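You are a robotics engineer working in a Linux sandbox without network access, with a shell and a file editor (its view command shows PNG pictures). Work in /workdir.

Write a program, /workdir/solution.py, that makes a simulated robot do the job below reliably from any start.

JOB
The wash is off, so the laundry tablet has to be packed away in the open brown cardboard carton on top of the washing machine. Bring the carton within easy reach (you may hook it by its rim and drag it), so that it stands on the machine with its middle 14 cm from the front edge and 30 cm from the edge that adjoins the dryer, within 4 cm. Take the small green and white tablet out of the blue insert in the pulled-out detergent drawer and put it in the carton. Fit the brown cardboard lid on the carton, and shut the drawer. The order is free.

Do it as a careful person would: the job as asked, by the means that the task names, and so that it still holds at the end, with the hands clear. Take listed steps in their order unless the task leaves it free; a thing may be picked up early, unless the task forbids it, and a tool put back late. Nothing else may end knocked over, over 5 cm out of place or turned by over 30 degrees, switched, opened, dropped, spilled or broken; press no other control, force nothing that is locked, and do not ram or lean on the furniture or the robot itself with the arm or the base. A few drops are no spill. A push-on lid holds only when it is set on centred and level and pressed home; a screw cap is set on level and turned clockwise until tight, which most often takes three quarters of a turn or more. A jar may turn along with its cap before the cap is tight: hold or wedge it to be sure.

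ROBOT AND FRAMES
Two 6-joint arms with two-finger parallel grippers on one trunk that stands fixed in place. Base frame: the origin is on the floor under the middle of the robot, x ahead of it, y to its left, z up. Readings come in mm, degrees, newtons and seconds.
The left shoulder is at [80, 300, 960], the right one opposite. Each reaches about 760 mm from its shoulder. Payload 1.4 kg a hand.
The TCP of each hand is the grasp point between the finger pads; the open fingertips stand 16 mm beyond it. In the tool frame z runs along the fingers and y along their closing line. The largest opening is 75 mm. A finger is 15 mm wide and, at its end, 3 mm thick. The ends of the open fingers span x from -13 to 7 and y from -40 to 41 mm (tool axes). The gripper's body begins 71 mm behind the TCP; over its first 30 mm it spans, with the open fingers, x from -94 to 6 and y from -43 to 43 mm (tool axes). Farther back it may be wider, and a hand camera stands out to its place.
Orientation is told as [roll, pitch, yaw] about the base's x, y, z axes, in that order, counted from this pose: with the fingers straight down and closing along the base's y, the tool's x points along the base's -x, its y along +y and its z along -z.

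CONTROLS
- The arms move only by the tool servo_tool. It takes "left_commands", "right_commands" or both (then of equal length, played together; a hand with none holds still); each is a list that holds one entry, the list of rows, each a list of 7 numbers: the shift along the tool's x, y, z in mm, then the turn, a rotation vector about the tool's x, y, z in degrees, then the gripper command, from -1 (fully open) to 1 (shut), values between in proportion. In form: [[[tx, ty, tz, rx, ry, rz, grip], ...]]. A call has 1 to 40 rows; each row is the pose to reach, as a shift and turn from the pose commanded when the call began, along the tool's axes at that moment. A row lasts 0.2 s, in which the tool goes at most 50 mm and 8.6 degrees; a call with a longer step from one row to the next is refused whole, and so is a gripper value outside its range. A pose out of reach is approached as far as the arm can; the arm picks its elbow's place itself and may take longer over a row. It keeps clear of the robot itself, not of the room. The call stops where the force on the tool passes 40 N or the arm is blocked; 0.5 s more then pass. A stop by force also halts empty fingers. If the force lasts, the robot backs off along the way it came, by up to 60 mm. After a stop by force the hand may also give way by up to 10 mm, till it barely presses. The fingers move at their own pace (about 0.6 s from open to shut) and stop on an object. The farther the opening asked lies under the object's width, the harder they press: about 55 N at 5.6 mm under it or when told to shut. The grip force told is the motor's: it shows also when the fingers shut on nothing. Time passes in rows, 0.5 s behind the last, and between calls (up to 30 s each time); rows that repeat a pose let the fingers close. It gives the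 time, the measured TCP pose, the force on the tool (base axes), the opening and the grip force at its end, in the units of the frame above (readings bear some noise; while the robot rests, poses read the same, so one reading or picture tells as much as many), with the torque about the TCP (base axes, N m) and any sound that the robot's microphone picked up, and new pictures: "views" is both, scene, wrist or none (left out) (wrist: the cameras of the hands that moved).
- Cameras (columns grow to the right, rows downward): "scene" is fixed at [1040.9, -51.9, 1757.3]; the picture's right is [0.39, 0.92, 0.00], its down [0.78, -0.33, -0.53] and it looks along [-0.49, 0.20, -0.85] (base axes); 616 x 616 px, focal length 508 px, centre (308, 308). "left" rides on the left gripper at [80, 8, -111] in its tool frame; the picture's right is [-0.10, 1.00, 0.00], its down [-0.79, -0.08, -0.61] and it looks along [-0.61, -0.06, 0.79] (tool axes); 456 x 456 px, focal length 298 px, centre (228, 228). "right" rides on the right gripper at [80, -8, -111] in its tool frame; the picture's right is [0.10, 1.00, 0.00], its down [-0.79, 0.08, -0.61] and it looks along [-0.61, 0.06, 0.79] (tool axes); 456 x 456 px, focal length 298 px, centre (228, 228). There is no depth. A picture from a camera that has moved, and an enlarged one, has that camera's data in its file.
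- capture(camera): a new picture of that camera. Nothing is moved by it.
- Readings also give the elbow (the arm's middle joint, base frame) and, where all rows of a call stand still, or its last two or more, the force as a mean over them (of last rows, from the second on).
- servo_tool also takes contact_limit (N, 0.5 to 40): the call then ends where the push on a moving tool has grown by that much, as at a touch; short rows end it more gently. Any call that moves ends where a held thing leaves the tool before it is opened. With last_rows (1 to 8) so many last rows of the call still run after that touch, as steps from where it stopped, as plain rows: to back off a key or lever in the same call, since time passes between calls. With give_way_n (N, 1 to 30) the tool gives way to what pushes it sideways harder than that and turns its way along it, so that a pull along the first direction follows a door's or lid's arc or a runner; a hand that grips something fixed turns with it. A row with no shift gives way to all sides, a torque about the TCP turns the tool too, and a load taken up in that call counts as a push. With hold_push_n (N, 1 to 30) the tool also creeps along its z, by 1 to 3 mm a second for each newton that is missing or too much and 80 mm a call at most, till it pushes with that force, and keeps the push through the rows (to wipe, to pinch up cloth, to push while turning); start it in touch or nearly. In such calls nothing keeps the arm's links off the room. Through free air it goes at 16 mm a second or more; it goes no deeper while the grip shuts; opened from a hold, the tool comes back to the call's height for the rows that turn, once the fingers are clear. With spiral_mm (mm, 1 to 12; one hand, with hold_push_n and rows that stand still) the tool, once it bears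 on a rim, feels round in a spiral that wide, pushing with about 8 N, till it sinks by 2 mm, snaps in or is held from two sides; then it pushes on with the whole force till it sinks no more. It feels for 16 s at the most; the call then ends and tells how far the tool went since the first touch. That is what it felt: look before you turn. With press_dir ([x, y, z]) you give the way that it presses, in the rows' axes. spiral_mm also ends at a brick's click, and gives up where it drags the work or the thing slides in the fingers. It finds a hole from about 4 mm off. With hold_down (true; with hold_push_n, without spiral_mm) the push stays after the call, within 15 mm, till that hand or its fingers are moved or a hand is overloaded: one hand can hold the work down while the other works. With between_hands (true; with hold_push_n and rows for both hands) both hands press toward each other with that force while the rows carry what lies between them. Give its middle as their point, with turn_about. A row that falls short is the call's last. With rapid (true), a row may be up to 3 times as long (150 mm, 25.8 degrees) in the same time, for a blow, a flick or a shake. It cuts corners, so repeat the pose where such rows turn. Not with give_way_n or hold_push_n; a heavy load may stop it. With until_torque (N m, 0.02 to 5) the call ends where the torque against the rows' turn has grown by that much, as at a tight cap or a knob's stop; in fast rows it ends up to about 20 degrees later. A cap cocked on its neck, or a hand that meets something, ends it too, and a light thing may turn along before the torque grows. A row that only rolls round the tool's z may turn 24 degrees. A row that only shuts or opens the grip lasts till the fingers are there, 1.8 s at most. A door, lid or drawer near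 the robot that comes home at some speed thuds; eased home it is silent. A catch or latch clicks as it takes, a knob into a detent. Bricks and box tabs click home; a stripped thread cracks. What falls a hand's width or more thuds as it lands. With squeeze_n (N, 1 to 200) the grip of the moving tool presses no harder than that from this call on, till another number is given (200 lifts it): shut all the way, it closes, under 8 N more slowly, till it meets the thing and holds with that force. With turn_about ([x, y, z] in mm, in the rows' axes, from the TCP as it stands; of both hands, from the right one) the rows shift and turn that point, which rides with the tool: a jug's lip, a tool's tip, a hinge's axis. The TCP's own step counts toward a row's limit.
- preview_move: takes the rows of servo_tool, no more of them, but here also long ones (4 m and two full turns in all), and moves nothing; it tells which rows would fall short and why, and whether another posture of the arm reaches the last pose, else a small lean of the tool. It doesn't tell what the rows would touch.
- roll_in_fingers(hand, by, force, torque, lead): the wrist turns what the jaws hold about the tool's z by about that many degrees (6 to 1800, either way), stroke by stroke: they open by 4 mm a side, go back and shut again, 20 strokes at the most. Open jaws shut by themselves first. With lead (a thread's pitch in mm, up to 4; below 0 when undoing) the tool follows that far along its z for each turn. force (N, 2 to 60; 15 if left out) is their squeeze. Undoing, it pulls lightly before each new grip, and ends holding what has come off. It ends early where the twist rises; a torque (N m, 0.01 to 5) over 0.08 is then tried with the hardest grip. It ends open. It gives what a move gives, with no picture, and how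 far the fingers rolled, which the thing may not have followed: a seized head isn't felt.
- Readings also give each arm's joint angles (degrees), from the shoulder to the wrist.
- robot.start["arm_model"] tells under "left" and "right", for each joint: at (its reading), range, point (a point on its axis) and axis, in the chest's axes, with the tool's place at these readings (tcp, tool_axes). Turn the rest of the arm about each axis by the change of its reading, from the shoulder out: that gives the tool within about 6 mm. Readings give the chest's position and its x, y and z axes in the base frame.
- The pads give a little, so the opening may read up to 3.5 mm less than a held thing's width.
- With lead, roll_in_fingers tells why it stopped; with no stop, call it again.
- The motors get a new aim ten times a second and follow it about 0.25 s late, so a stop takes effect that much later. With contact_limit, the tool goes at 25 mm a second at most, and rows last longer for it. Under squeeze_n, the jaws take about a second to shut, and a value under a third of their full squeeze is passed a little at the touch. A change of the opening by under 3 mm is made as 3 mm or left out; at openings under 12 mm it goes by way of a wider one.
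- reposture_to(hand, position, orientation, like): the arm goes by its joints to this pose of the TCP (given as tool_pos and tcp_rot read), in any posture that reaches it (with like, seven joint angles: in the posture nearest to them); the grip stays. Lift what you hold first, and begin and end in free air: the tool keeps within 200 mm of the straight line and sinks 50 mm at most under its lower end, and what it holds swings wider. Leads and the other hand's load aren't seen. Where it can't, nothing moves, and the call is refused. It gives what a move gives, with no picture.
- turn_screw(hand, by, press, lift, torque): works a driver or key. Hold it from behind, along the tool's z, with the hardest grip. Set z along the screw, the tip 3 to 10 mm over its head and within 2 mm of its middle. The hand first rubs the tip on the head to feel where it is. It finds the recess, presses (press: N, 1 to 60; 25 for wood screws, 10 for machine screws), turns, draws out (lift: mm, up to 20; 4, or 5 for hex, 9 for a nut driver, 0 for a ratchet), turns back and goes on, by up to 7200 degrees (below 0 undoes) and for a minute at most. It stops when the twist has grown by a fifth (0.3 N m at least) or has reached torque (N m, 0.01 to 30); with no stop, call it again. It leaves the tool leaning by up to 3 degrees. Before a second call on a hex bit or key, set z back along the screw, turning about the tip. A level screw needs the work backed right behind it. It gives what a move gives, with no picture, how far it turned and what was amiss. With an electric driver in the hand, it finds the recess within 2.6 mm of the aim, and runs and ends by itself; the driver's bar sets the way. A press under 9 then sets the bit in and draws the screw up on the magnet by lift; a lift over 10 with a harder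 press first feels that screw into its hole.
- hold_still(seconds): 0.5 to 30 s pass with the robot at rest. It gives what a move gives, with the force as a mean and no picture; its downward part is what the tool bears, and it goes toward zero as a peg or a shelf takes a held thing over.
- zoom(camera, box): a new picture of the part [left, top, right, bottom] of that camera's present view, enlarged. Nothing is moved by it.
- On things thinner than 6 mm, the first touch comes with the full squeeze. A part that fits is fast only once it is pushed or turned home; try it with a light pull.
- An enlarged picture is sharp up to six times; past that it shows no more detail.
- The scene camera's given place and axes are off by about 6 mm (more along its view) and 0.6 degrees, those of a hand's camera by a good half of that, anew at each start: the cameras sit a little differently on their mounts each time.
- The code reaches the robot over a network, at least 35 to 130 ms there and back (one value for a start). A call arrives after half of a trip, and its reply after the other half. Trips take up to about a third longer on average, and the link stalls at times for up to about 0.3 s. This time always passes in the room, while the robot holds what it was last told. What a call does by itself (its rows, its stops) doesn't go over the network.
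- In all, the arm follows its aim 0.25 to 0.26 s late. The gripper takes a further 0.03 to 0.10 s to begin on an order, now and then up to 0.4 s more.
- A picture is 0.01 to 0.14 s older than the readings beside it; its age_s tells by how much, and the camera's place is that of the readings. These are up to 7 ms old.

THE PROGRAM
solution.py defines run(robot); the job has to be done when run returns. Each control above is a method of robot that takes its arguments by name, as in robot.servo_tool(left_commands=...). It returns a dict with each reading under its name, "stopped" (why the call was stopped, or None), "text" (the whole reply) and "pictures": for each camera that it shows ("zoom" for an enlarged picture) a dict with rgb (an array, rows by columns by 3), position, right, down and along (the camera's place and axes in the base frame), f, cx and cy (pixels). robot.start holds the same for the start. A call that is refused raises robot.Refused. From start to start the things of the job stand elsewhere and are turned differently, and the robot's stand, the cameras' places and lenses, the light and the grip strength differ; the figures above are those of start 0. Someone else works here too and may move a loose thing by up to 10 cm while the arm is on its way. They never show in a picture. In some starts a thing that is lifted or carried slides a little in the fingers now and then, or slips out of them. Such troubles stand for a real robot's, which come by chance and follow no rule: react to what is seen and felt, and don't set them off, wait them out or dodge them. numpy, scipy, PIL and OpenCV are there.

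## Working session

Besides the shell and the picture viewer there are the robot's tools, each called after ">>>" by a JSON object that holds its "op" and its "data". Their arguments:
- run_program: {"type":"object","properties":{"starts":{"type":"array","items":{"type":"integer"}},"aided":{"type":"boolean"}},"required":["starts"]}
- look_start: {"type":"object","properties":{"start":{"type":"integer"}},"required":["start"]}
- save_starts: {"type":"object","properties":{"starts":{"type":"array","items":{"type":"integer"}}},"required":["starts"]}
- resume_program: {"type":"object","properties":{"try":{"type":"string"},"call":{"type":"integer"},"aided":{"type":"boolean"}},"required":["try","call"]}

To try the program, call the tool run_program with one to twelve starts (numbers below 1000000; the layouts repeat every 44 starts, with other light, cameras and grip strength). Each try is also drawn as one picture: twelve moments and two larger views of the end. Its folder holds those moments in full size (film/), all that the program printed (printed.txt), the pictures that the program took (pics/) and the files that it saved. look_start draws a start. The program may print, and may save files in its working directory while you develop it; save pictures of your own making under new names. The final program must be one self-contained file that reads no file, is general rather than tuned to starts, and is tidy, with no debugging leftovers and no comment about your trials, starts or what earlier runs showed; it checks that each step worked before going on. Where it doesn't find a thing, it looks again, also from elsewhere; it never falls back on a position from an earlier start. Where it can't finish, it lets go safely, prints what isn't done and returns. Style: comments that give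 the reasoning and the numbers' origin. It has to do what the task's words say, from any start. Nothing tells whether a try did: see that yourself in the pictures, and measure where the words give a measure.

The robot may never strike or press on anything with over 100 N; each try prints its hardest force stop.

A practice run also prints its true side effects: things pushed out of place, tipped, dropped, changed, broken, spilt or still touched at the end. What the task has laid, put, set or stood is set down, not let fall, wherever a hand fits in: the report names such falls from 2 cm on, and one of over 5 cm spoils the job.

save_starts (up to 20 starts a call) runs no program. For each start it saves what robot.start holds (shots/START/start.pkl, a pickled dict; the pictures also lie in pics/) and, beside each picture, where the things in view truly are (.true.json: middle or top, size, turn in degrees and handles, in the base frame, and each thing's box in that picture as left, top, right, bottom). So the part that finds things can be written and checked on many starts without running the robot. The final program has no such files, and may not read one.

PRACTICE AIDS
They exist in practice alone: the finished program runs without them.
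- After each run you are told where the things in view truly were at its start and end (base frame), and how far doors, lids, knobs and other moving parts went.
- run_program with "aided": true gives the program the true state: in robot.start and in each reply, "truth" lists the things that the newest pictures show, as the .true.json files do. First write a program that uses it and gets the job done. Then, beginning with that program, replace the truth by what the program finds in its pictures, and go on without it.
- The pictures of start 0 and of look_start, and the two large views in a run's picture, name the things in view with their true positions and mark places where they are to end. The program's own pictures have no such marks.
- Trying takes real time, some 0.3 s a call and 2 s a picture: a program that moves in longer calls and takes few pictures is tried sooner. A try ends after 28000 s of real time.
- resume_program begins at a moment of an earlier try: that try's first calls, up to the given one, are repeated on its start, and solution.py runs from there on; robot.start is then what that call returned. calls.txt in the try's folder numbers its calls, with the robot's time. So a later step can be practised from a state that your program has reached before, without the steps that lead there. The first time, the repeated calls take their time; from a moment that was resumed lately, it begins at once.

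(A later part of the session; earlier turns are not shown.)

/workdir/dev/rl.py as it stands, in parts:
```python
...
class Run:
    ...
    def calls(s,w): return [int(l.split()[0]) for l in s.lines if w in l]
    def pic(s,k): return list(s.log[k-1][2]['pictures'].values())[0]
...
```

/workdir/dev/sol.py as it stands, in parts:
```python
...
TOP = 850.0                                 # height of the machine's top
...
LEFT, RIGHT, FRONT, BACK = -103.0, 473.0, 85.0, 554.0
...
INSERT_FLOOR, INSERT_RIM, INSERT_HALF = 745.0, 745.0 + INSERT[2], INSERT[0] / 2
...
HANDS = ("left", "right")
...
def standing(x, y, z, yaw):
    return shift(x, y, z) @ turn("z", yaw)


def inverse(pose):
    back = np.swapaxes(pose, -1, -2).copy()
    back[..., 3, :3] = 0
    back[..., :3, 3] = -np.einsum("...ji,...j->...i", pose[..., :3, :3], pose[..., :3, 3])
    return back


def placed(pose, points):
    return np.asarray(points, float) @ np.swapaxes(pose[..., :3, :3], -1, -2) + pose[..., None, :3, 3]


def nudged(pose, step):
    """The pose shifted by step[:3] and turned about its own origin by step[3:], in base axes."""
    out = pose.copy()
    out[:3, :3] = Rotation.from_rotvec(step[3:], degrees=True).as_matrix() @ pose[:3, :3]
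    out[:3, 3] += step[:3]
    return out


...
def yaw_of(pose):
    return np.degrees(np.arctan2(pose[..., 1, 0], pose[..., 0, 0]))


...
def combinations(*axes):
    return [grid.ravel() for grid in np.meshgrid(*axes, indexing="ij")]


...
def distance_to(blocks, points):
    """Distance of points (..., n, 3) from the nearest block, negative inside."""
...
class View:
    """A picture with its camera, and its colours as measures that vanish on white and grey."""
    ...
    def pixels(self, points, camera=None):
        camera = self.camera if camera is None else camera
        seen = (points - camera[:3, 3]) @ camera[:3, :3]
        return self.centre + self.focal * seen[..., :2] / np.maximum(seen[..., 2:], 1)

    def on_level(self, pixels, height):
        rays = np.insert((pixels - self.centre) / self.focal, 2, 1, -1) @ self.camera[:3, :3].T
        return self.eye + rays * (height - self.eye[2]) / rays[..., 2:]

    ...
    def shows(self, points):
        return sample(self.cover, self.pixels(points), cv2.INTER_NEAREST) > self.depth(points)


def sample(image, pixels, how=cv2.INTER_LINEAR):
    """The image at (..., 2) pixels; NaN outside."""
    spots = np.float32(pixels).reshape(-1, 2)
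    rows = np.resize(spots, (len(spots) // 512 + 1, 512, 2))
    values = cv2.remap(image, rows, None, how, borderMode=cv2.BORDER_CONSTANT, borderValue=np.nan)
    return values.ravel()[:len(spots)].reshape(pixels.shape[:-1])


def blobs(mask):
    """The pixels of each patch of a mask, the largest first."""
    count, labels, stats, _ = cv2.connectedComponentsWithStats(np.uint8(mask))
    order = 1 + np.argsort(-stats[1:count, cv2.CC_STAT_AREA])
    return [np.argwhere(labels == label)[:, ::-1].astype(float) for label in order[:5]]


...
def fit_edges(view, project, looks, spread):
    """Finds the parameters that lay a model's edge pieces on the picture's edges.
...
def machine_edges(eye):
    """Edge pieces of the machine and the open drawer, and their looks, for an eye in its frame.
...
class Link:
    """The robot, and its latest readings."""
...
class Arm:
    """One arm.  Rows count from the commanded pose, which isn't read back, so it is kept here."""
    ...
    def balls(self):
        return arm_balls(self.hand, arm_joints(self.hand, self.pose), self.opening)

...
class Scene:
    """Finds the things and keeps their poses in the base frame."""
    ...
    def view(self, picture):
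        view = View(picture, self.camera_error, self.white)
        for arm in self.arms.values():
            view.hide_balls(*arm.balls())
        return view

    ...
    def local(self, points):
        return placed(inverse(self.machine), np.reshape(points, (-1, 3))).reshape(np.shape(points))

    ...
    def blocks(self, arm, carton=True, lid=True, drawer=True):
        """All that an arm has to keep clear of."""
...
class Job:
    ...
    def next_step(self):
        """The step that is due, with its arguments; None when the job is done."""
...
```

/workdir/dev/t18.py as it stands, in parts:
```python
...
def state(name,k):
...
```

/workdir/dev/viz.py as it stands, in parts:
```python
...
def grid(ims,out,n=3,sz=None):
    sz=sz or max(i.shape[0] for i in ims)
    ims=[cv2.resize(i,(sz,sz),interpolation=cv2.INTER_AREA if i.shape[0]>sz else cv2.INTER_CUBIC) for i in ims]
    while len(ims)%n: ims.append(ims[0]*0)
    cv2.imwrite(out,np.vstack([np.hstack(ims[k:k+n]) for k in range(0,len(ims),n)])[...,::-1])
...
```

```bash
cd /workdir/dev; head -14 ../runs/036_start146/trace.txt | cut -c1-170; grep -B6 -A3 "^# Setback: stopped" ../runs/036_start153/trace.txt | cut -c1-330; cat > e2.py <<'E'
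from rl import *
r=Run('036_start146'); ks=r.calls('wide_view'); ims=[]
for k in ks[:3]:
    v=View(r.pic(k)); im=r.pic(k)['rgb'].copy(); m=cv2.GaussianBlur(v.blue,(0,0),1.5)>0.09
    if k!=ks[0]: im[m]=(255,0,0)
    ims.append(im); print(v.white)
viz.grid(ims,'/workdir/dev/v.png',3,560)
E
python3 e2.py
```

```text
1 get_bearings.hand_view 
2 get_bearings.glide.play l x4 t1.6 [403.7, 298.5, 959.5] [0.4, -12.8, -0.6] F[5.6, -0.2, 0.4] gap 75.1 0.0  
3 get_bearings.hand_view 
4 get_bearings.glide.play r x3 t3.0 [316.9, -299.9, 938.9] [-0.5, -13.6, 0.6] F[-0.2, -0.1, -1.7] gap 75.1 0.0  
5 get_bearings.locate.wide_view 
# Setback: the machine with its open drawer isn't to be seen
6 get_bearings.hand_view 
7 get_bearings.glide.play l x4 t5.2 [392.9, 297.9, 1038.1] [0.2, -27.1, -0.7] F[-2.8, 0.6, -3.9] gap 75.1 0.0  
8 get_bearings.hand_view 
9 get_bearings.glide.play r x3 t6.5 [314.6, -299.5, 997.3] [-0.6, -27.6, 0.7] F[3.3, -1.2, 1.5] gap 75.1 0.0  
10 get_bearings.locate.wide_view 
# Setback: the machine with its open drawer isn't to be seen
11 get_bearings.hand_view 
12 get_bearings.glide.play l x4 t8.5 [365.8, 298.6, 1112.9] [0.3, -41.4, -0.7] F[2.7, 2.8, 2.5] gap 75.1 0.1  
147 drag_carton.visit.approach.stands_still.measure.close_view 
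148 drag_carton.visit.approach.settle.glide.play l x1 t213.1 [269.3, 863.6, 986.3] [0.0, -63.2, 44.0] F[-1.2, -6.0, 0.6] gap 49.9 0.1  
149 drag_carton.visit.approach.hand_view 
# fix carton 0.68 [-10.  16.  19.]
150 drag_carton.reach.glide.play l x13 t214.9 [266.5, 874.1, 999.5] [0.4, -62.9, 43.2] F[1.0, 1.0, -0.1] gap 49.9 0.0 stopped in row 5 (left hand): the arm was blocked; the commanded pose is now the measured one ['the left forearm leant on something, up to 10 N', 'stops so far: 1', 'stopped in row 5 (left hand): the arm was bloc
151 drag_carton.visit.glide.play l x5 t216.5 [248.2, 846.9, 1036.4] [-2.1, -61.3, 44.9] F[2.3, 2.7, -0.8] gap 49.9 0.1  ['the left forearm leant on something, up to 11 N', 'stops so far: 1']
# Setback: stopped in row 5 (left hand): the arm was blocked; the commanded pose is now the measured one
152 stand_back.travel.play l x40 t225.1 [182.5, 86.9, 1016.4] [-0.6, -15.4, -60.0] F[2.0, -1.6, 1.2] gap 49.9 0.0  ['stops so far: 1']
153 survey.wide_view 
154 survey.<genexpr>.find_apart.measure.close_view 
[182. 181. 176.]
[182. 182. 177.]
[182. 182. 177.]
```

View /workdir/dev/v.png

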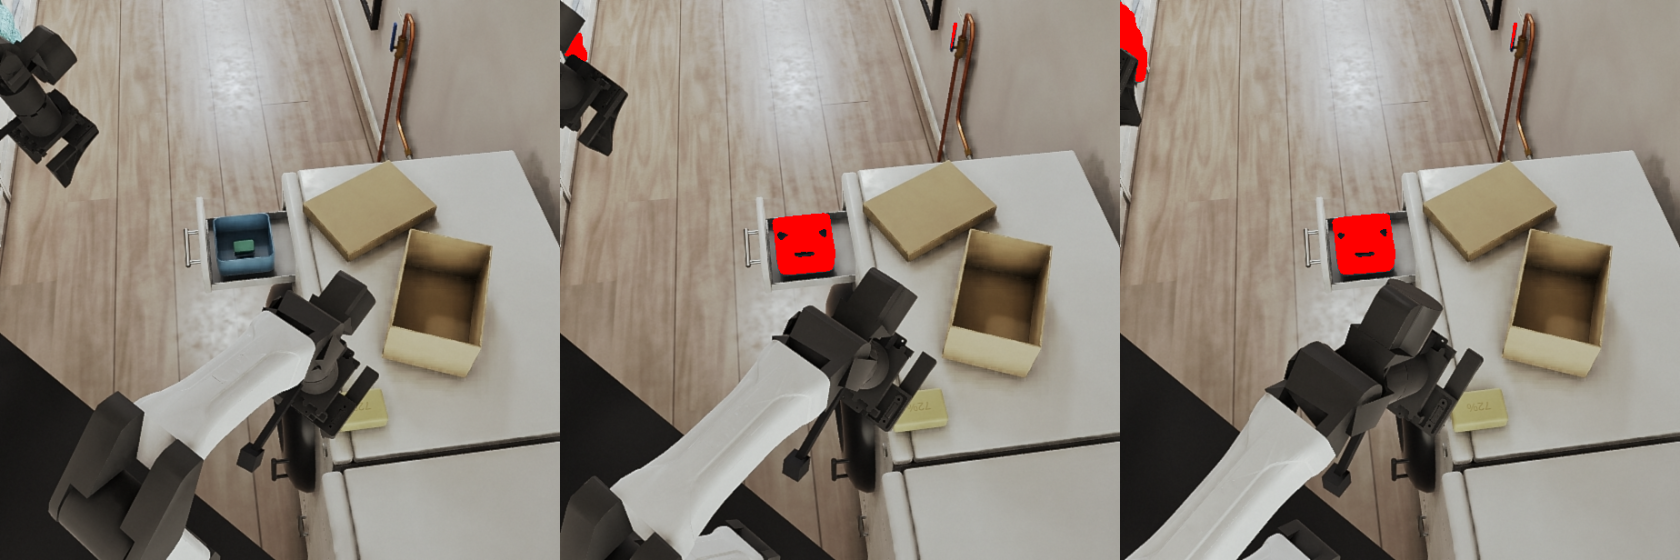

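```bash
cd /workdir/dev; cat > e2.py <<'E'
from rl import *
import time
r=Run('036_start146'); k=5
class R: start=r.log[3][2]
l=Link(R()); sc=Scene(l,{h:Arm(l,h) for h in HANDS}); view=sc.view(r.pic(k))
smooth = cv2.GaussianBlur(view.blue, (0, 0), 1.5)
patch=blobs(cv2.morphologyEx(np.uint8(smooth > 0.09), cv2.MORPH_CLOSE, np.ones((9, 9))))[0]
spot = view.on_level(patch.mean(0), (INSERT_FLOOR + INSERT_RIM) / 2); print(spot)
poses = standing(spot[0], spot[1], 0, np.arange(0, 360, 5.0))
x, y = combinations(np.linspace(LEFT + 20, RIGHT - 20, 12), np.linspace(FRONT + 10, BACK - 20, 10))
level = sample(view.bright, view.pixels(placed(poses, np.stack([x, y, 0 * x + TOP], -1))))
w = np.nan_to_num(np.clip((level - 0.72) / 0.15, -1, 1)).mean(-1); t=time.time(); o=[]
for pose,ww in zip(poses,w):
    ends, looks = machine_edges(placed(inverse(pose), [view.eye])[0]); used = view.shows(placed(pose, ends)).all(1)
    step, support = fit_edges(view, lambda s: view.pixels(placed(nudged(pose, s), ends[used])),looks[used], [12, 12, 5, 0.4, 0.4, 3])
    o.append(f"{yaw_of(pose):.0f}:{ww:.2f}/{used.sum()}/{support.mean():.2f}")
print(*o,time.time()-t)
from t18 import state
r,j=state('036_start153',144); sc=j.scene; st=j.next_step(); print(st[1].cost,st[1].poses[:2,:3,3],sc.carton[:3,3],sc.local(sc.carton[:3,3]))
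j.link.readings=r.log[149][2]; arm=j.arms['left']; B=sc.blocks(arm); c,rad=arm.balls(); d=np.array([distance_to([b],c)-rad for b in B])[:,-8:]; print(d.min(0),d.argmin(0),sc.local(c[-8:]).round(),r.log[149][2]['left_joint angles'])
print(r.log[149][2]['text'][:900])
viz.grid([np.ascontiguousarray(r.pic(k)['rgb']) for k in (147,149,153)],'/workdir/dev/v.png',3,560)
E
OMP_NUM_THREADS=1 python3 e2.py
```

```text
[601.91  44.08 768.  ]
0:0.70/76/0.10 5:0.71/74/0.10 10:0.68/72/0.11 15:0.66/70/0.14 20:0.61/67/0.16 25:0.55/66/0.21 30:0.48/63/0.21 35:0.35/59/0.37 40:0.33/58/0.61 45:0.37/56/0.63 50:0.37/51/0.69 55:0.27/49/0.49 60:0.29/49/0.31 65:0.22/45/0.29 70:0.18/43/0.26 75:0.13/37/0.27 80:0.10/37/0.26 85:0.14/35/0.26 90:0.09/38/0.20 95:0.05/36/0.25 100:0.10/44/0.20 105:0.07/45/0.21 110:0.05/43/0.18 115:0.02/42/0.20 120:0.02/42/0.23 125:-0.01/44/0.22 130:-0.05/52/0.31 135:-0.14/51/0.26 140:-0.13/51/0.20 145:-0.09/55/0.17 150:-0.06/66/0.17 155:-0.05/71/0.14 160:-0.05/69/0.17 165:0.01/69/0.21 170:0.04/67/0.20 175:0.13/66/0.20 180:0.13/67/0.16 -175:0.17/66/0.15 -170:0.22/62/0.25 -165:0.21/61/0.17 -160:0.24/69/0.15 -155:0.25/74/0.19 -150:0.34/64/0.56 -145:0.29/64/0.89 -140:0.33/62/0.94 -135:0.37/60/0.97 -130:0.35/59/0.94 -125:0.36/64/0.91 -120:0.39/64/0.28 -115:0.37/67/0.27 -110:0.33/75/0.21 -105:0.28/75/0.22 -100:0.26/76/0.23 -95:0.35/77/0.18 -90:0.36/80/0.20 -85:0.45/83/0.17 -80:0.51/89/0.19 -75:0.60/94/0.16 -70:0.60/94/0.15 -65:0.65/94/0.13 -60:0.59/94/0.14 -55:0.65/94/0.31 -50:0.59/97/0.33 -45:0.65/97/0.37 -40:0.57/94/0.36 -35:0.69/82/0.29 -30:0.76/82/0.22 -25:0.77/82/0.17 -20:0.86/81/0.16 -15:0.87/79/0.12 -10:0.85/78/0.13 -5:0.80/78/0.10 1.6874775886535645
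12.403425310269158 [[269.5  863.55 986.16]
 [295.25 888.2  933.  ]] [345.44 805.42 898.  ] [259.98 431.13 898.  ]
[  2.78  48.81  92.92 122.41 149.9  169.17 126.7   59.41] [3 3 3 3 3 3 6 6] [[ 149.  553. 1170.]
 [  72.  505. 1154.]
 [  16.  471. 1157.]
 [ -35.  440. 1160.]
 [ -86.  408. 1163.]
 [-143.  373. 1167.]
 [-180.  350. 1112.]
 [-217.  327. 1057.]] [-76.8, 38.3, 0.0, 68.7, 14.4, 60.9, -16.8]
time_s: 214.9
left_tool_pos: [266.5, 874.1, 999.5]
left_tcp_rot: [0.4, -62.9, 43.2]
left_wrist_force: [1.0, 1.0, -0.1]
left_wrist_torque: [-0.01, -0.03, 0.03]
left_finger_gap: 49.9
left_grip_force: 0.0
left_joint angles: [-76.8, 38.3, 0.0, 68.7, 14.4, 60.9, -16.8]
left_elbow: [102.1, 479.0, 1167.0]
right_tool_pos: [306.3, -297.5, 1015.3]
right_tcp_rot: [0.2, -15.4, 0.4]
right_wrist_force: [1.2, 0.5, 0.1]
right_wrist_torque: [0.01, 0.01, 0.01]
right_finger_gap: 0.0
right_grip_force: 41.8
right_joint angles: [0.4, -9.7, 0.0, 104.7, 69.5, 89.8, 0.0]
right_elbow: [34.8, -299.9, 1220.1]
left joints allow a turn about the tool's z of: [100.0, -130.0]
the left forearm leant on something, up to 10 N
chest position: [0.0, -0.1, 960.0]
chest axes: [[1.0, 0.0, 0.0], [0.0, 1.0, 0.0], [0.0, 0.0, 1.0]]
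stops so far: 1
stopped in row 5 (left hand): the arm was blocked; the commanded pose is now the mea
```

View /workdir/dev/v.png

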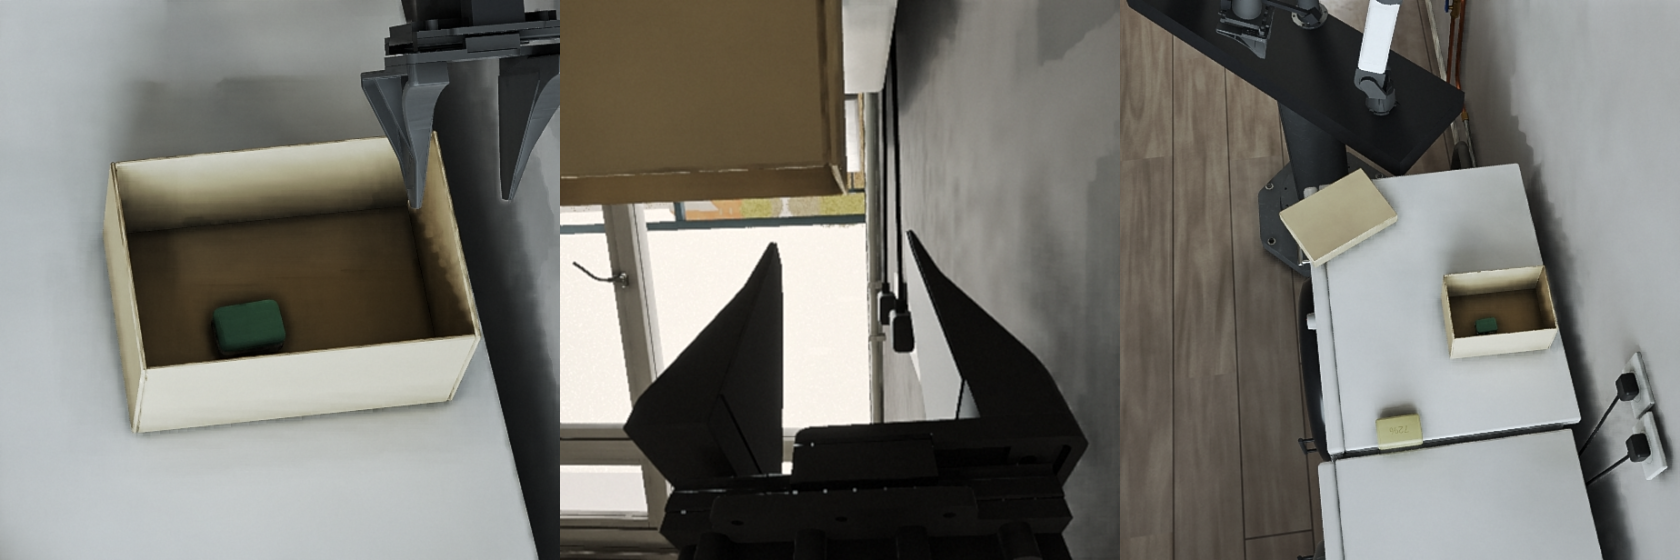

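```bash
cd /workdir; ls; wc -l src/*.py; cat src/10_head.py; cat dev/ed.py; cat dev/build.py
```

```text
dev
pics
runs
shots
solution.py
src
start0
   160 src/10_head.py
   134 src/20_arm.py
   394 src/30_vision.py
   214 src/40_motion.py
   413 src/50_scene.py
   410 src/60_plan.py
   513 src/70_job.py
  2238 total
"""Pack the laundry tablet away in the carton on the washing machine.

The scene camera finds the machine, the carton, the lid, the soap and the tablet by fitting
their outlines to the picture.  Every hand pose is then chosen by a search over a kinematic
and a collision model of the arms, so nothing depends on where the robot stands.

The lid is wider than the grip and lies closed side up.  It is therefore slid part way over an
edge of the machine and taken there between its top and the foot of its skirt.  It has only 1 mm
of play on the carton, less than the soft arms can keep to, so the carton itself guides it: the
lid is laid on overhanging toward the hand, drawn sideways against one wall till its skirt falls
over the other too, and then pushed home like a sliding lid.

Lengths are in mm and angles in degrees.  A pose is a 4 x 4 matrix; stacks of them are worked
on at once.
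"""
import itertools
from collections import namedtuple
from contextlib import contextmanager, suppress

import cv2
import numpy as np
from scipy.ndimage import gaussian_filter1d
from scipy.spatial.transform import Rotation

# Outer sizes of the loose things; each thing's frame lies at its middle.
CARTON = np.array([192.0, 132.0, 96.0])
LID = np.array([200.0, 140.0, 25.0])
SOAP = np.array([80.0, 52.0, 28.0])
TABLET = np.array([40.0, 28.0, 18.0])
INSERT = np.array([110.0, 110.0, 46.0])
CARD = 3.0                                  # thickness of the cardboard
BEVEL = 1.8                                 # its folds are round, so a top face ends this much sooner

# The machine's frame lies on the floor under the middle of the pulled-out insert; x runs along
# the front toward the dryer and y toward the wall.  Figures are triangulated from pictures.
TOP = 850.0                                 # height of the machine's top
RIM = TOP + CARTON[2]
LEFT, RIGHT, FRONT, BACK = -103.0, 473.0, 85.0, 554.0
SHOULDER = 98.0                             # the front edge is rounded; the flat top begins here
WALL = 600.0
INSERT_FLOOR, INSERT_RIM, INSERT_HALF = 745.0, 745.0 + INSERT[2], INSERT[0] / 2
PANEL_FACE, PANEL_TOP, PANEL_HALF = -83.0, 819.0, 85.0      # the open drawer's front
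DRAWER_TRAVEL = 170.0
GOAL = np.array([RIGHT + 6 - 300, SHOULDER + 140])          # 6: that edge is rounded too
GOAL_TOLERANCE = 40.0

# The robot's own cross beam, and its camera pole and column (x, radius, from z, to z).
BEAM = np.array([[-80.0, -434.0, 793.0], [161.0, 434.0, 859.0]])
POSTS = ((-46.0, 26.0, 900.0, 1400.0), (0.0, 85.0, 300.0, 600.0))
HANDS = ("left", "right")


class Setback(Exception):
    """A step didn't work out; the job looks again and plans anew."""


class Stopped(Setback):
    """A move was cut short by a force, or by the loss of what was held."""


class Unseen(Setback):
    """Something isn't to be seen; the arms make way for another look."""


# ---------------------------------------------------------------- poses

def shift(x=0.0, y=0.0, z=0.0):
    x, y, z = np.broadcast_arrays(x, y, z)
    pose = np.tile(np.eye(4), x.shape + (1, 1))
    pose[..., :3, 3] = np.stack([x, y, z], -1)
    return pose


def turn(axis, angle):
    angle = np.radians(angle)
    i, j = {"x": (1, 2), "y": (2, 0), "z": (0, 1)}[axis]
    pose = np.tile(np.eye(4), np.shape(angle) + (1, 1))
    pose[..., i, i] = pose[..., j, j] = np.cos(angle)
    pose[..., j, i] = np.sin(angle)
    pose[..., i, j] = -np.sin(angle)
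    return pose


def moved(vector):
    return shift(*np.moveaxis(np.asarray(vector, float), -1, 0))


def standing(x, y, z, yaw):
    return shift(x, y, z) @ turn("z", yaw)


def inverse(pose):
    back = np.swapaxes(pose, -1, -2).copy()
    back[..., 3, :3] = 0
    back[..., :3, 3] = -np.einsum("...ji,...j->...i", pose[..., :3, :3], pose[..., :3, 3])
    return back


def placed(pose, points):
    return np.asarray(points, float) @ np.swapaxes(pose[..., :3, :3], -1, -2) + pose[..., None, :3, 3]


def nudged(pose, step):
    """The pose shifted by step[:3] and turned about its own origin by step[3:], in base axes."""
    out = pose.copy()
    out[:3, :3] = Rotation.from_rotvec(step[3:], degrees=True).as_matrix() @ pose[:3, :3]
    out[:3, 3] += step[:3]
    return out


def step_between(a, b):
    spin = Rotation.from_matrix(b[:3, :3] @ a[:3, :3].T).as_rotvec(degrees=True)
    return np.concatenate([b[:3, 3] - a[:3, 3], spin])


def yaw_of(pose):
    return np.degrees(np.arctan2(pose[..., 1, 0], pose[..., 0, 0]))


def tilt_of(pose):
    return np.degrees(np.arccos(np.clip(pose[..., 2, 2], -1, 1)))


def wrapped(angle, period=360.0):
    return (angle + period / 2) % period - period / 2


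def norm(vectors):
    return np.linalg.norm(vectors, axis=-1)


def combinations(*axes):
    return [grid.ravel() for grid in np.meshgrid(*axes, indexing="ij")]


def corners(size):
    return np.array(list(itertools.product((-0.5, 0.5), repeat=3))) * size


DOWN = np.diag([-1.0, 1.0, -1.0, 1.0])      # the tool's axes at roll, pitch, yaw = 0


def pointing(heading, dip, roll=0.0):
    """Tool axes with the fingers along a heading, dipped below the level and rolled about z."""
    return turn("z", heading) @ turn("y", np.subtract(dip, 90)) @ DOWN @ turn("z", roll)


SEAT = shift(z=(CARTON[2] - LID[2]) / 2 + CARD)             # the seated lid in the carton's frame
SKIRT = LID[2] - CARD


def askew(fall, offset, lift=0.0):
    """The lid off its seat, in the carton's frame; fall and offset are level vectors.

    It slopes by fall across the carton and lies lift above the rim at its lowest side or corner.
    """
    slope = np.degrees(np.arctan(fall / (CARTON - np.abs(offset))))
    corner = np.sign(fall) * CARTON / 2 + [0, 0, LID[2] / 2 - CARD]
    return (SEAT @ moved(corner + [0, 0, lift]) @ turn("y", slope[..., 0]) @ turn("x", -slope[..., 1])
            @ moved(offset - corner))
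def sub(f,a,b,n=1):
    f='/workdir/'+f; s=open(f).read(); assert s.count(a)>=1,(f,a); open(f,'w').write(s.replace(a,b,n))
def between(f,a,b,new):
    f='/workdir/'+f; s=open(f).read(); i=s.index(a); j=s.index(b,i) if b else len(s); open(f,'w').write(s[:i]+new+s[j:])
H,A,V,M,S,P,J=('src/'+n+'.py' for n in '10_head 20_arm 30_vision 40_motion 50_scene 60_plan 70_job'.split())
import glob,sys
parts=[open(f).read().strip('\n') for f in sorted(glob.glob('/workdir/src/*.py'))]
code='\n\n\n'.join(parts)+'\n'
open('/workdir/dev/sol.py','w').write(code)
```

```bash
cd /workdir; cat src/30_vision.py
```

```text
# ---------------------------------------------------------------- pictures

# What an edge looks like, as weights on the step from outside to inside in tan, in blue and in
# brightness, and on a step of either sign in brightness and in tan.  A weight is the inverse of
# a clear step's slope, in shares of white per pixel.
TAN_EDGE = (35, -8, 0, 0, 0)
BLUE_EDGE = (0, 25, 0, 0, 0)
BRIGHT_EDGE = (0, 0, 25, 0, 0)
ANY_EDGE = (0, 0, 0, 25, 20)


class View:
    """A picture with its camera, and its colours as measures that vanish on white and grey."""

    def __init__(self, picture, camera_error=np.zeros(6), white=None):
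        told = np.eye(4)
        told[:3] = np.transpose([picture[key] for key in ("right", "down", "along", "position")])
        self.camera = nudged(told, camera_error)
        self.focal, self.centre = picture["f"], np.array([picture["cx"], picture["cy"]]) - 0.5
        rgb = picture["rgb"].astype(np.float32)
        if white is None:                   # the brightest quarter is mostly the white machines
            total = rgb.sum(2)
            white = np.median(rgb[total >= np.percentile(total, 75)], 0)
        self.white = white
        red, green, blue = np.moveaxis(rgb / np.float32(white), -1, 0)
        self.bright = (red + green + blue) / 3
        self.tan = (green - blue) - 0.4 * (red - green)     # the red term drops the wooden floor
        self.blue = blue - red
        self.green = np.minimum(green - red, 2.5 * (green - blue) + 0.6 * (green - red))
        self.lime = (green - blue) - 2.5 * (red - green)
        self.cover = np.full(red.shape, 1e6, np.float32)    # depth of whatever hides the things

    def cardboard(self, strict):
        """From +1 where a pixel is tan to -1 where it isn't; 0 where the arms hide it.

        Cardboard has 0.1 to 0.2 of tan for its brightness, the floor and wall under 0.06.
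        Brightly lit sides are washed out, but stay warmer than the machine's top; with strict
        under 1 paler ones count too.
        """
        tan, blue, bright = (cv2.GaussianBlur(image, (0, 0), 1.0) for image in (self.tan, self.blue, self.bright))
        vote = np.maximum((tan / (bright + 0.15) - 0.075) / 0.03,
                          np.minimum((-blue / strict - 0.085) / 0.03, (bright - 0.82) / 0.05))
        return np.clip(vote, -1, 1) * (self.cover > 1e5)

    @property
    def eye(self):
        return self.camera[:3, 3]

    def depth(self, points):
        return (points - self.eye) @ self.camera[:3, 2]

    def pixels(self, points, camera=None):
        camera = self.camera if camera is None else camera
        seen = (points - camera[:3, 3]) @ camera[:3, :3]
        return self.centre + self.focal * seen[..., :2] / np.maximum(seen[..., 2:], 1)

    def on_level(self, pixels, height):
        rays = np.insert((pixels - self.centre) / self.focal, 2, 1, -1) @ self.camera[:3, :3].T
        return self.eye + rays * (height - self.eye[2]) / rays[..., 2:]

    def hide_balls(self, centres, radii):
        depths, pixels = self.depth(centres), self.pixels(centres)
        for i in np.argsort(-depths):
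            if depths[i] > 50:              # 6 mm more for the error of the arm's readings
                disc = np.zeros(self.cover.shape, np.uint8)
                cv2.circle(disc, pixels[i].astype(int), int((radii[i] + 6) * self.focal / depths[i]), 1, -1)
                self.cover[(disc > 0) & (self.cover > depths[i])] = depths[i]

    def outline(self, pose, size):
        """A mask of the pixels that a box covers."""
        mask = np.zeros(self.cover.shape, np.uint8)
        hull = cv2.convexHull(np.round(self.pixels(placed(pose, corners(size)))).astype(np.int32))
        return cv2.fillConvexPoly(mask, hull, 1) > 0

    def shows(self, points):
        return sample(self.cover, self.pixels(points), cv2.INTER_NEAREST) > self.depth(points)


def sample(image, pixels, how=cv2.INTER_LINEAR):
    """The image at (..., 2) pixels; NaN outside."""
    spots = np.float32(pixels).reshape(-1, 2)
    rows = np.resize(spots, (len(spots) // 512 + 1, 512, 2))
    values = cv2.remap(image, rows, None, how, borderMode=cv2.BORDER_CONSTANT, borderValue=np.nan)
    return values.ravel()[:len(spots)].reshape(pixels.shape[:-1])


def blobs(mask):
    """The pixels of each patch of a mask, the largest first."""
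    count, labels, stats, _ = cv2.connectedComponentsWithStats(np.uint8(mask))
    order = 1 + np.argsort(-stats[1:count, cv2.CC_STAT_AREA])
    return [np.argwhere(labels == label)[:, ::-1].astype(float) for label in order[:5]]


def pieces(start, end, length=30.0):
    """An edge cut into short pieces (n, 2, 3), leaving out its very ends."""
    start, end = np.array(start, float), np.array(end, float)
    count = max(1, round(norm(end - start) / length))
    points = start + (end - start) * np.linspace(0.06, 0.94, count + 1)[:, None]
    return np.stack([points[:-1], points[1:]], 1)


def box_edges(size, length):
    """The pieces of a box's edges, with the normals of the faces to their left and right."""
    ends, faces, unit = [], [], np.eye(3)
    for axis, a, b in itertools.product(range(3), (-1, 1), (-1, 1)):
        first, second = a * unit[(axis + 1) % 3], b * unit[(axis + 2) % 3]
        middle, half = (first + second) * size / 2, np.cross(second, first) * size / 2
        cut = pieces(middle - half, middle + half, length)
        ends.append(cut)
        faces += [(first, second)] * len(cut)
    return np.concatenate(ends), np.array(faces)


def box_sight(eye, poses, size):
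    """A box's edge pieces in the base frame, and for each: +1 or -1 on the outline (the side on
    which the box lies in the picture), else 0; and whether it is a crease between two seen faces."""
    ends, faces = box_edges(size, np.clip(norm(poses[..., :3, 3] - eye).mean() / 15, 12, 30))
    sight = placed(inverse(poses), [eye]) - ends[:, 0]
    seen = np.einsum("...ni,nki->...nk", sight, faces) > 0
    world = placed(poses, ends.reshape(-1, 3)).reshape(poses.shape[:-2] + ends.shape)
    return world, seen[..., 0] * 1 - seen[..., 1] * 1, seen.all(-1)


def edge_normals(ends):
    along = ends[..., 1, :] - ends[..., 0, :]
    return np.stack([-along[..., 1], along[..., 0]], -1) / (norm(along)[..., None] + 1e-9)


def edge_strength(view, ends, looks, offsets):
    """For each piece (pixel ends), how well the picture shows its kind of edge at each offset."""
    along = ends[:, :1] + (ends[:, 1:] - ends[:, :1]) * np.linspace(0, 1, 9)[:, None]
    spots = along[:, :, None] + edge_normals(ends)[:, None, None] * offsets[:, None]
    tan, blue, bright = (np.nan_to_num(2 * gaussian_filter1d(sample(image, spots).mean(1), 1.8, order=1))
                         for image in (view.tan, view.blue, view.bright))
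    steps = np.stack([tan, blue, bright, np.abs(bright), np.abs(tan)], -1)
    return np.maximum(np.einsum("nok,nk->no", steps, looks), 0)


def fit_edges(view, project, looks, spread):
    """Finds the parameters that lay a model's edge pieces on the picture's edges.

    project gives the pieces' pixel ends for some parameters, and spread is how far from zero
    each parameter may well be.  Random draws find the right valley and ever narrower weighted
    least squares its bottom.  Gives the parameters and how well each piece is borne out (0 to 1).
    """
    spread = np.asarray(spread, float)
    unit, best = np.eye(len(spread)), np.zeros(len(spread))
    draws = np.random.default_rng(0).normal(size=(3000, len(spread))) * np.linspace(0, 1.3, 3000)[:, None]
    for coarse in (True, False, False):
        ends = project(best * spread)
        normals = edge_normals(ends)
        slopes = np.stack([100 * ((project((best + 0.01 * e) * spread) - ends).mean(1) * normals).sum(1)
                           for e in unit], 1)
        reach = np.clip(2.5 * norm(slopes).max(), 5, 70) if coarse else 5
        offsets = np.arange(-reach - 3, reach + 3, 0.5)
        strength = edge_strength(view, ends, looks, offsets)
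        before, after = np.roll(strength, 1, 1), np.roll(strength, -1, 1)
        peak = (strength >= before) & (strength > after) & (strength > 0.25) & (np.abs(offsets) < reach + 1)
        place = offsets + peak * 0.25 * (before - after) / np.minimum(before + after - 2 * strength, -1e-9)
        worth = peak * strength / (0.6 + strength)
        keep = np.argsort(-worth, 1)[:, :6]
        place, worth = np.take_along_axis(place, keep, 1), np.take_along_axis(worth, keep, 1)

        def pull(steps, width):
            miss = place - (steps @ slopes.T)[..., None]
            return worth * np.exp(-0.5 * (miss / width) ** 2)

        def merit(steps, width):
            return pull(steps, width).max(-1).sum(-1) - 0.5 * ((best + steps) ** 2).sum(-1)

        widest = max(reach / 8, 1.5)
        steps = draws[np.argsort(-merit(draws, widest))[:25]] if coarse else 0 * draws[:1]
        for width in np.geomspace(widest, 0.9, 12 if coarse else 4):
            weights = pull(steps, width)
            total = weights.sum(-1)
            aim = (weights * place).sum(-1) / (total + 1e-9)
            trust = total / (total + 0.2) / (0.6 * width) ** 2
            steps = np.linalg.solve(np.einsum("sn,ni,nj->sij", trust, slopes, slopes) + unit,
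                                    ((trust * aim) @ slopes - best)[..., None])[..., 0]
        step = steps[np.argmax(merit(steps, 1.2))]
        support = pull(step, 1.5).max(-1)
        best = best + step
    return best * spread, np.minimum(support / 0.45, 1)


def fit_box(view, guess, size, spread, others=(), behind=(), seen=None, pivot=(0, 0, 0), look=TAN_EDGE, creases=True):
    """Fits a box.  Others may hide it; what is behind it only spoils the contrast.

    The spread counts about a pivot in the box's frame, and the edges in sight are those of the
    pose seen.  Gives the pose, the share of these that bear it out, and the share in sight.
    """
    seen = guess if seen is None else seen
    ends, side, crease = box_sight(view.eye, seen, size)
    middles = view.pixels(ends.mean(1))

    def over(boxes):
        mask = np.zeros(view.cover.shape, np.float32)
        for box in boxes:
            mask[view.outline(*box)] = 1
        return sample(cv2.dilate(mask, np.ones((7, 7))), middles) > 0

    local, faint = placed(inverse(seen), ends), over(behind)
    level, foot = np.abs(local[:, 1, 2] - local[:, 0, 2]) < 1, local[:, 0, 2] < 1 - size[2] / 2
    local[crease, :, :2] *= 1 - 2 * BEVEL / size[:2]
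    looks = np.where(((side == 0) | faint)[:, None], ANY_EDGE, np.outer(side, look))
    wanted = ((side != 0) | (crease & level & creases)) & ~(faint & level & foot)
    used = wanted & view.shows(ends).all(1) & ~over(others)
    if used.sum() < 6:
        return guess, 0.0, 0.0
    frame, local = guess @ moved(pivot), local[used] - pivot
    step, support = fit_edges(view, lambda x: view.pixels(placed(nudged(frame, x), local)), looks[used], spread)
    return nudged(frame, step) @ inverse(moved(pivot)), support.mean(), used.sum() / wanted.sum()


def fit_box_loosely(view, guess, size, spread, pivot, steps, **options):
    """Fits a box that may be so far off that it shows other edges than its guess would.

    The fit starts from several steps aside and is run again with the edges that then show.  Of
    fits that are borne out alike, the nearest is taken.  Gives the pose and its support.
    """
    fits = []
    for start in moved(steps) @ guess:
        seen = fit_box(view, start, size, spread, pivot=pivot, **options)[0]
        pose, support, _ = fit_box(view, start, size, spread, seen=seen, pivot=pivot, **options)
        off = step_between(guess @ moved(pivot), pose @ moved(pivot))
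        fits.append((support - norm(off[:3]) / 250 - norm(off[3:]) / 200, pose, support))
    return max(fits, key=lambda fit: fit[0])[1:]


def search_box(view, machine, size, others=(), strict=1.0):
    """The likeliest poses of an upright tan box anywhere on the machine's top, the best first."""
    vote = view.cardboard(strict)
    for box in others:
        vote[view.outline(*box)] = 0
    x, y = combinations(np.arange(LEFT - 10, RIGHT + 60, 10.0), np.arange(FRONT, BACK + 20, 10.0))
    spots = placed(machine, np.stack([x, y, 0 * x + TOP + size[2] / 2], -1))
    spots = spots[sample(vote, view.pixels(spots)) >= 0]
    if not len(spots):
        return []
    index, yaw = combinations(np.arange(len(spots)), np.arange(0, 180, 7.5))
    poses = standing(*spots[index].T, yaw)
    body = np.stack(combinations(*[np.linspace(-0.42, 0.42, n) for n in (5, 4, 2)]), -1) * size
    score = np.nan_to_num(sample(vote, view.pixels(placed(poses, body)))).mean(-1)
    keep = np.argsort(-score)[:2500]
    poses, score = poses[keep], score[keep]
    ends, side, _ = box_sight(view.eye, poses, size)
    ends = view.pixels(ends)
    inward = edge_normals(ends) * side[..., None] * 7 * view.focal / view.depth(poses[0, :3, 3])
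    inside, outside = (np.nan_to_num(sample(vote, ends.mean(-2) + sign * inward)) for sign in (1, -1))
    score = score + ((inside - outside) * (side != 0)).sum(-1) / (side != 0).sum(-1)
    found = []
    for pose in poses[np.argsort(-score)[:200]]:
        if all(norm(pose[:3, 3] - other[:3, 3]) > 25 or abs(wrapped(yaw_of(pose) - yaw_of(other), 180)) > 20
               for other in found):
            found.append(pose)
    return found[:4]


def fit_tablet(view, patch, floor):
    """The tablet's pose on a floor, from the patch that its green half makes in the picture.

    One that has fallen may lie on any of its long faces.  Also gives the match between the patch
    and the green that this pose would show, which is about 0.8 for a tablet in full sight.
    """
    cells = np.stack(combinations(*(np.arange(1 - side / 2, side / 2, 2) for side in TABLET)), -1)      # 2 mm cubes
    faces = np.sign(cells) * (np.abs(cells) > TABLET / 2 - 2)
    cells, faces = (part[(cells[:, 2] > 0) & faces.any(1)] for part in (cells, faces))
    roll, yaw = combinations((0, 90, 180, 270), np.arange(0, 180, 2))
    axes, heights = turn("z", yaw) @ turn("x", roll), floor + np.where(roll % 180, TABLET[1], TABLET[2]) / 2
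    spot = view.on_level(patch.mean(0), floor + TABLET[2])
    sight, cell = (view.eye - spot) @ axes[:, :3, :3] / view.depth(spot), 2 * view.focal / view.depth(spot)
    areas = np.maximum(faces * sight[:, None], 0).sum(-1) * cell ** 2
    middles = np.einsum("pn,pni->pi", areas, placed(axes, cells)) / areas.sum(-1)[:, None]
    poses = moved(view.on_level(patch.mean(0), (heights + middles[:, 2])[:, None]) - middles) @ axes
    mask = np.zeros(view.cover.shape, np.float32)
    mask[tuple(patch.astype(int).T[::-1])] = 1
    mask = cv2.GaussianBlur(mask, (0, 0), 1.5 * cell)       # else all that fits inside would do alike
    common = (areas * np.nan_to_num(sample(mask, view.pixels(placed(poses, cells))))).sum(-1)
    match = common / (areas.sum(-1) + len(patch) - common)
    best = np.argmax(match + 0.1 * (roll == 0))
    return poses[best], match[best]


def machine_edges(eye):
    """Edge pieces of the machine and the open drawer, and their looks, for an eye in its frame.

    Seen from above, each edge has its bright or blue side to the right.
    """
    h = INSERT_HALF
    lines = [((LEFT, BACK, 849), (RIGHT, BACK, 849), BRIGHT_EDGE),
             ((RIGHT, 118, 848), (LEFT, 118, 848), BRIGHT_EDGE),        # the groove behind the fascia
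             ((LEFT, 113, 846), (RIGHT, 113, 846), BRIGHT_EDGE),
             ((RIGHT, BACK, 846), (RIGHT, 120, 846), BRIGHT_EDGE),
             ((486, 120, 848), (486, 520, 848), BRIGHT_EDGE),           # the dryer's edge
             ((-PANEL_HALF, -71, 818), (PANEL_HALF, -71, 818), BRIGHT_EDGE)]
    if eye[0] > LEFT:
        lines.append(((LEFT, 120, 850), (LEFT, BACK, 850), BRIGHT_EDGE))
    ring = [(-h, -h), (-h, h), (h, h), (h, -h)]
    for a, b in zip(ring, ring[1:] + ring[:1]):
        out = np.add(a, b) / (2 * h)
        if out @ eye[:2] < h:               # the rim is the insert's outline on its far sides
            lines.append(((*(0.85 * np.array(a) + 0.15 * h * out), INSERT_RIM),
                          (*(0.85 * np.array(b) + 0.15 * h * out), INSERT_RIM), BLUE_EDGE))
    cuts = [pieces(a, b, 35) for a, b, _ in lines]
    return np.concatenate(cuts), np.array([line[2] for line, cut in zip(lines, cuts) for _ in cut], float)


def robot_edges(eye):
    """The outline of the robot's beam and posts, which are darker than the room."""
    ends, side, _ = box_sight(eye, *block(*BEAM))
    cuts = [np.where(side[:, None, None] > 0, ends, ends[:, ::-1])[side != 0]]
    for x, radius, low, high in POSTS:
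        across = np.cross([x, 0, 0] - eye, [0, 0, 1])
        across *= radius / norm(across)
        cuts += [pieces([x, 0, low] - across, [x, 0, high] - across),
                 pieces([x, 0, high] + across, [x, 0, low] + across)]
    ends = np.concatenate(cuts)
    return ends, np.tile(-np.array(BRIGHT_EDGE), (len(ends), 1))


def find_mount(view, tool, gap):
    """The true pose of a hand's camera in the tool's frame, by the outline of the dark, open fingers.

    That outline is the mean over many pictures: a finger's slanted inner edge and its outer one.
    """
    lines = (((-35.6, 0, -28.5), (-7.8, 0, 12.5)), ((7, 2.3, 15.5), (7.3, 7.1, -13.1)),
             ((7.3, 7.1, -13.1), (8.3, 20.8, -48.5)))
    finger = np.concatenate([pieces(a, b, 9) for a, b in lines]) + [0, gap / 2, 0]
    ends = placed(tool, np.concatenate([finger, finger[:, ::-1] * [1, -1, 1]]))
    error, support = fit_edges(view, lambda step: view.pixels(ends, nudged(view.camera, step)),
                               np.tile(-np.array(BRIGHT_EDGE), (len(ends), 1)), [3.5] * 3 + [0.35] * 3)
    return inverse(tool) @ nudged(view.camera, error * (support.mean() > 0.6))


def find_machine(view):
    """The machine's pose: the blue insert gives its place, and its edges the way it faces."""
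    smooth = cv2.GaussianBlur(view.blue, (0, 0), 1.5)
    best, best_score = None, 0.35
    for patch in blobs(cv2.morphologyEx(np.uint8(smooth > 0.09), cv2.MORPH_CLOSE, np.ones((9, 9))))[:3]:
        spot = view.on_level(patch.mean(0), (INSERT_FLOOR + INSERT_RIM) / 2)
        if len(patch) < (50 * view.focal / view.depth(spot)) ** 2:
            continue
        poses = standing(spot[0], spot[1], 0, np.arange(0, 360, 5.0))
        x, y = combinations(np.linspace(LEFT + 20, RIGHT - 20, 12), np.linspace(FRONT + 10, BACK - 20, 10))
        level = sample(view.bright, view.pixels(placed(poses, np.stack([x, y, 0 * x + TOP], -1))))
        whiteness = np.nan_to_num(np.clip((level - 0.72) / 0.15, -1, 1)).mean(-1)
        for pose in poses[np.argsort(-whiteness)[:12]]:
            ends, looks = machine_edges(placed(inverse(pose), [view.eye])[0])
            used = view.shows(placed(pose, ends)).all(1)
            if used.sum() < 20:
                continue
            step, support = fit_edges(view, lambda s: view.pixels(placed(nudged(pose, s), ends[used])),
                                      looks[used], [12, 12, 5, 0.4, 0.4, 3])
            if support.mean() > best_score:
                best, best_score = nudged(pose, step * [1, 1, 0, 0, 0, 1]), support.mean()
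    return best


def calibrate(view, machine, boxes):
    """The camera's error and the machine's pose, from one fit to all straight edges in sight.

    The machine's top and the boxes on it fix the camera's height and lean; the robot's own frame
    ties it to the base frame.
    """
    frames = [np.eye(4), machine] + [pose for pose, _ in boxes]
    parts = [robot_edges(view.eye), machine_edges(placed(inverse(machine), [view.eye])[0])]
    for pose, size in boxes:
        ends, side, _ = box_sight(view.eye, pose, size)
        parts.append((placed(inverse(pose), ends[side != 0]), side[side != 0, None] * np.array(TAN_EDGE)))
    used = [view.shows(placed(frame, ends)).all(1) for frame, (ends, _) in zip(frames, parts)]

    def frame_at(values, i):
        x, y, yaw = values[3 + 3 * i:6 + 3 * i] if i else (0, 0, 0)
        return nudged(frames[i], np.array([x, y, 0, 0, 0, yaw]))

    def project(values):
        points = [placed(frame_at(values, i), parts[i][0][used[i]]) for i in range(len(frames))]
        return view.pixels(np.concatenate(points), nudged(view.camera, values[:6]))

    looks = np.concatenate([part[1][keep] for part, keep in zip(parts, used)])
    # The things were found with the camera as told, so they line up as they are, and only the
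    # robot may be far off.  The search therefore starts from joint shifts of camera and things.
    mix = np.eye(3 + 3 * len(frames))
    for i in range(1, len(frames)):
        lever = frames[i][:3, 3] - view.eye
        mix[3 + 3 * i:5 + 3 * i, :2] = np.eye(2)
        mix[3 + 3 * i:6 + 3 * i, 5] = np.radians(-lever[1]), np.radians(lever[0]), 1
        drop = view.eye[2] - TOP
        mix[3 + 3 * i:5 + 3 * i, 2] = lever[:2] / drop
        mix[3 + 3 * i, 4], mix[4 + 3 * i, 3] = -np.radians(drop), np.radians(drop)
    spread = [5, 5, 5, 0.4, 0.4, 0.4] + [4, 4, 0.6] * (len(frames) - 1)
    values, _ = fit_edges(view, lambda v: project(mix @ v), looks, spread)
    values = mix @ values
    return values[:6], frame_at(values, 1)
```

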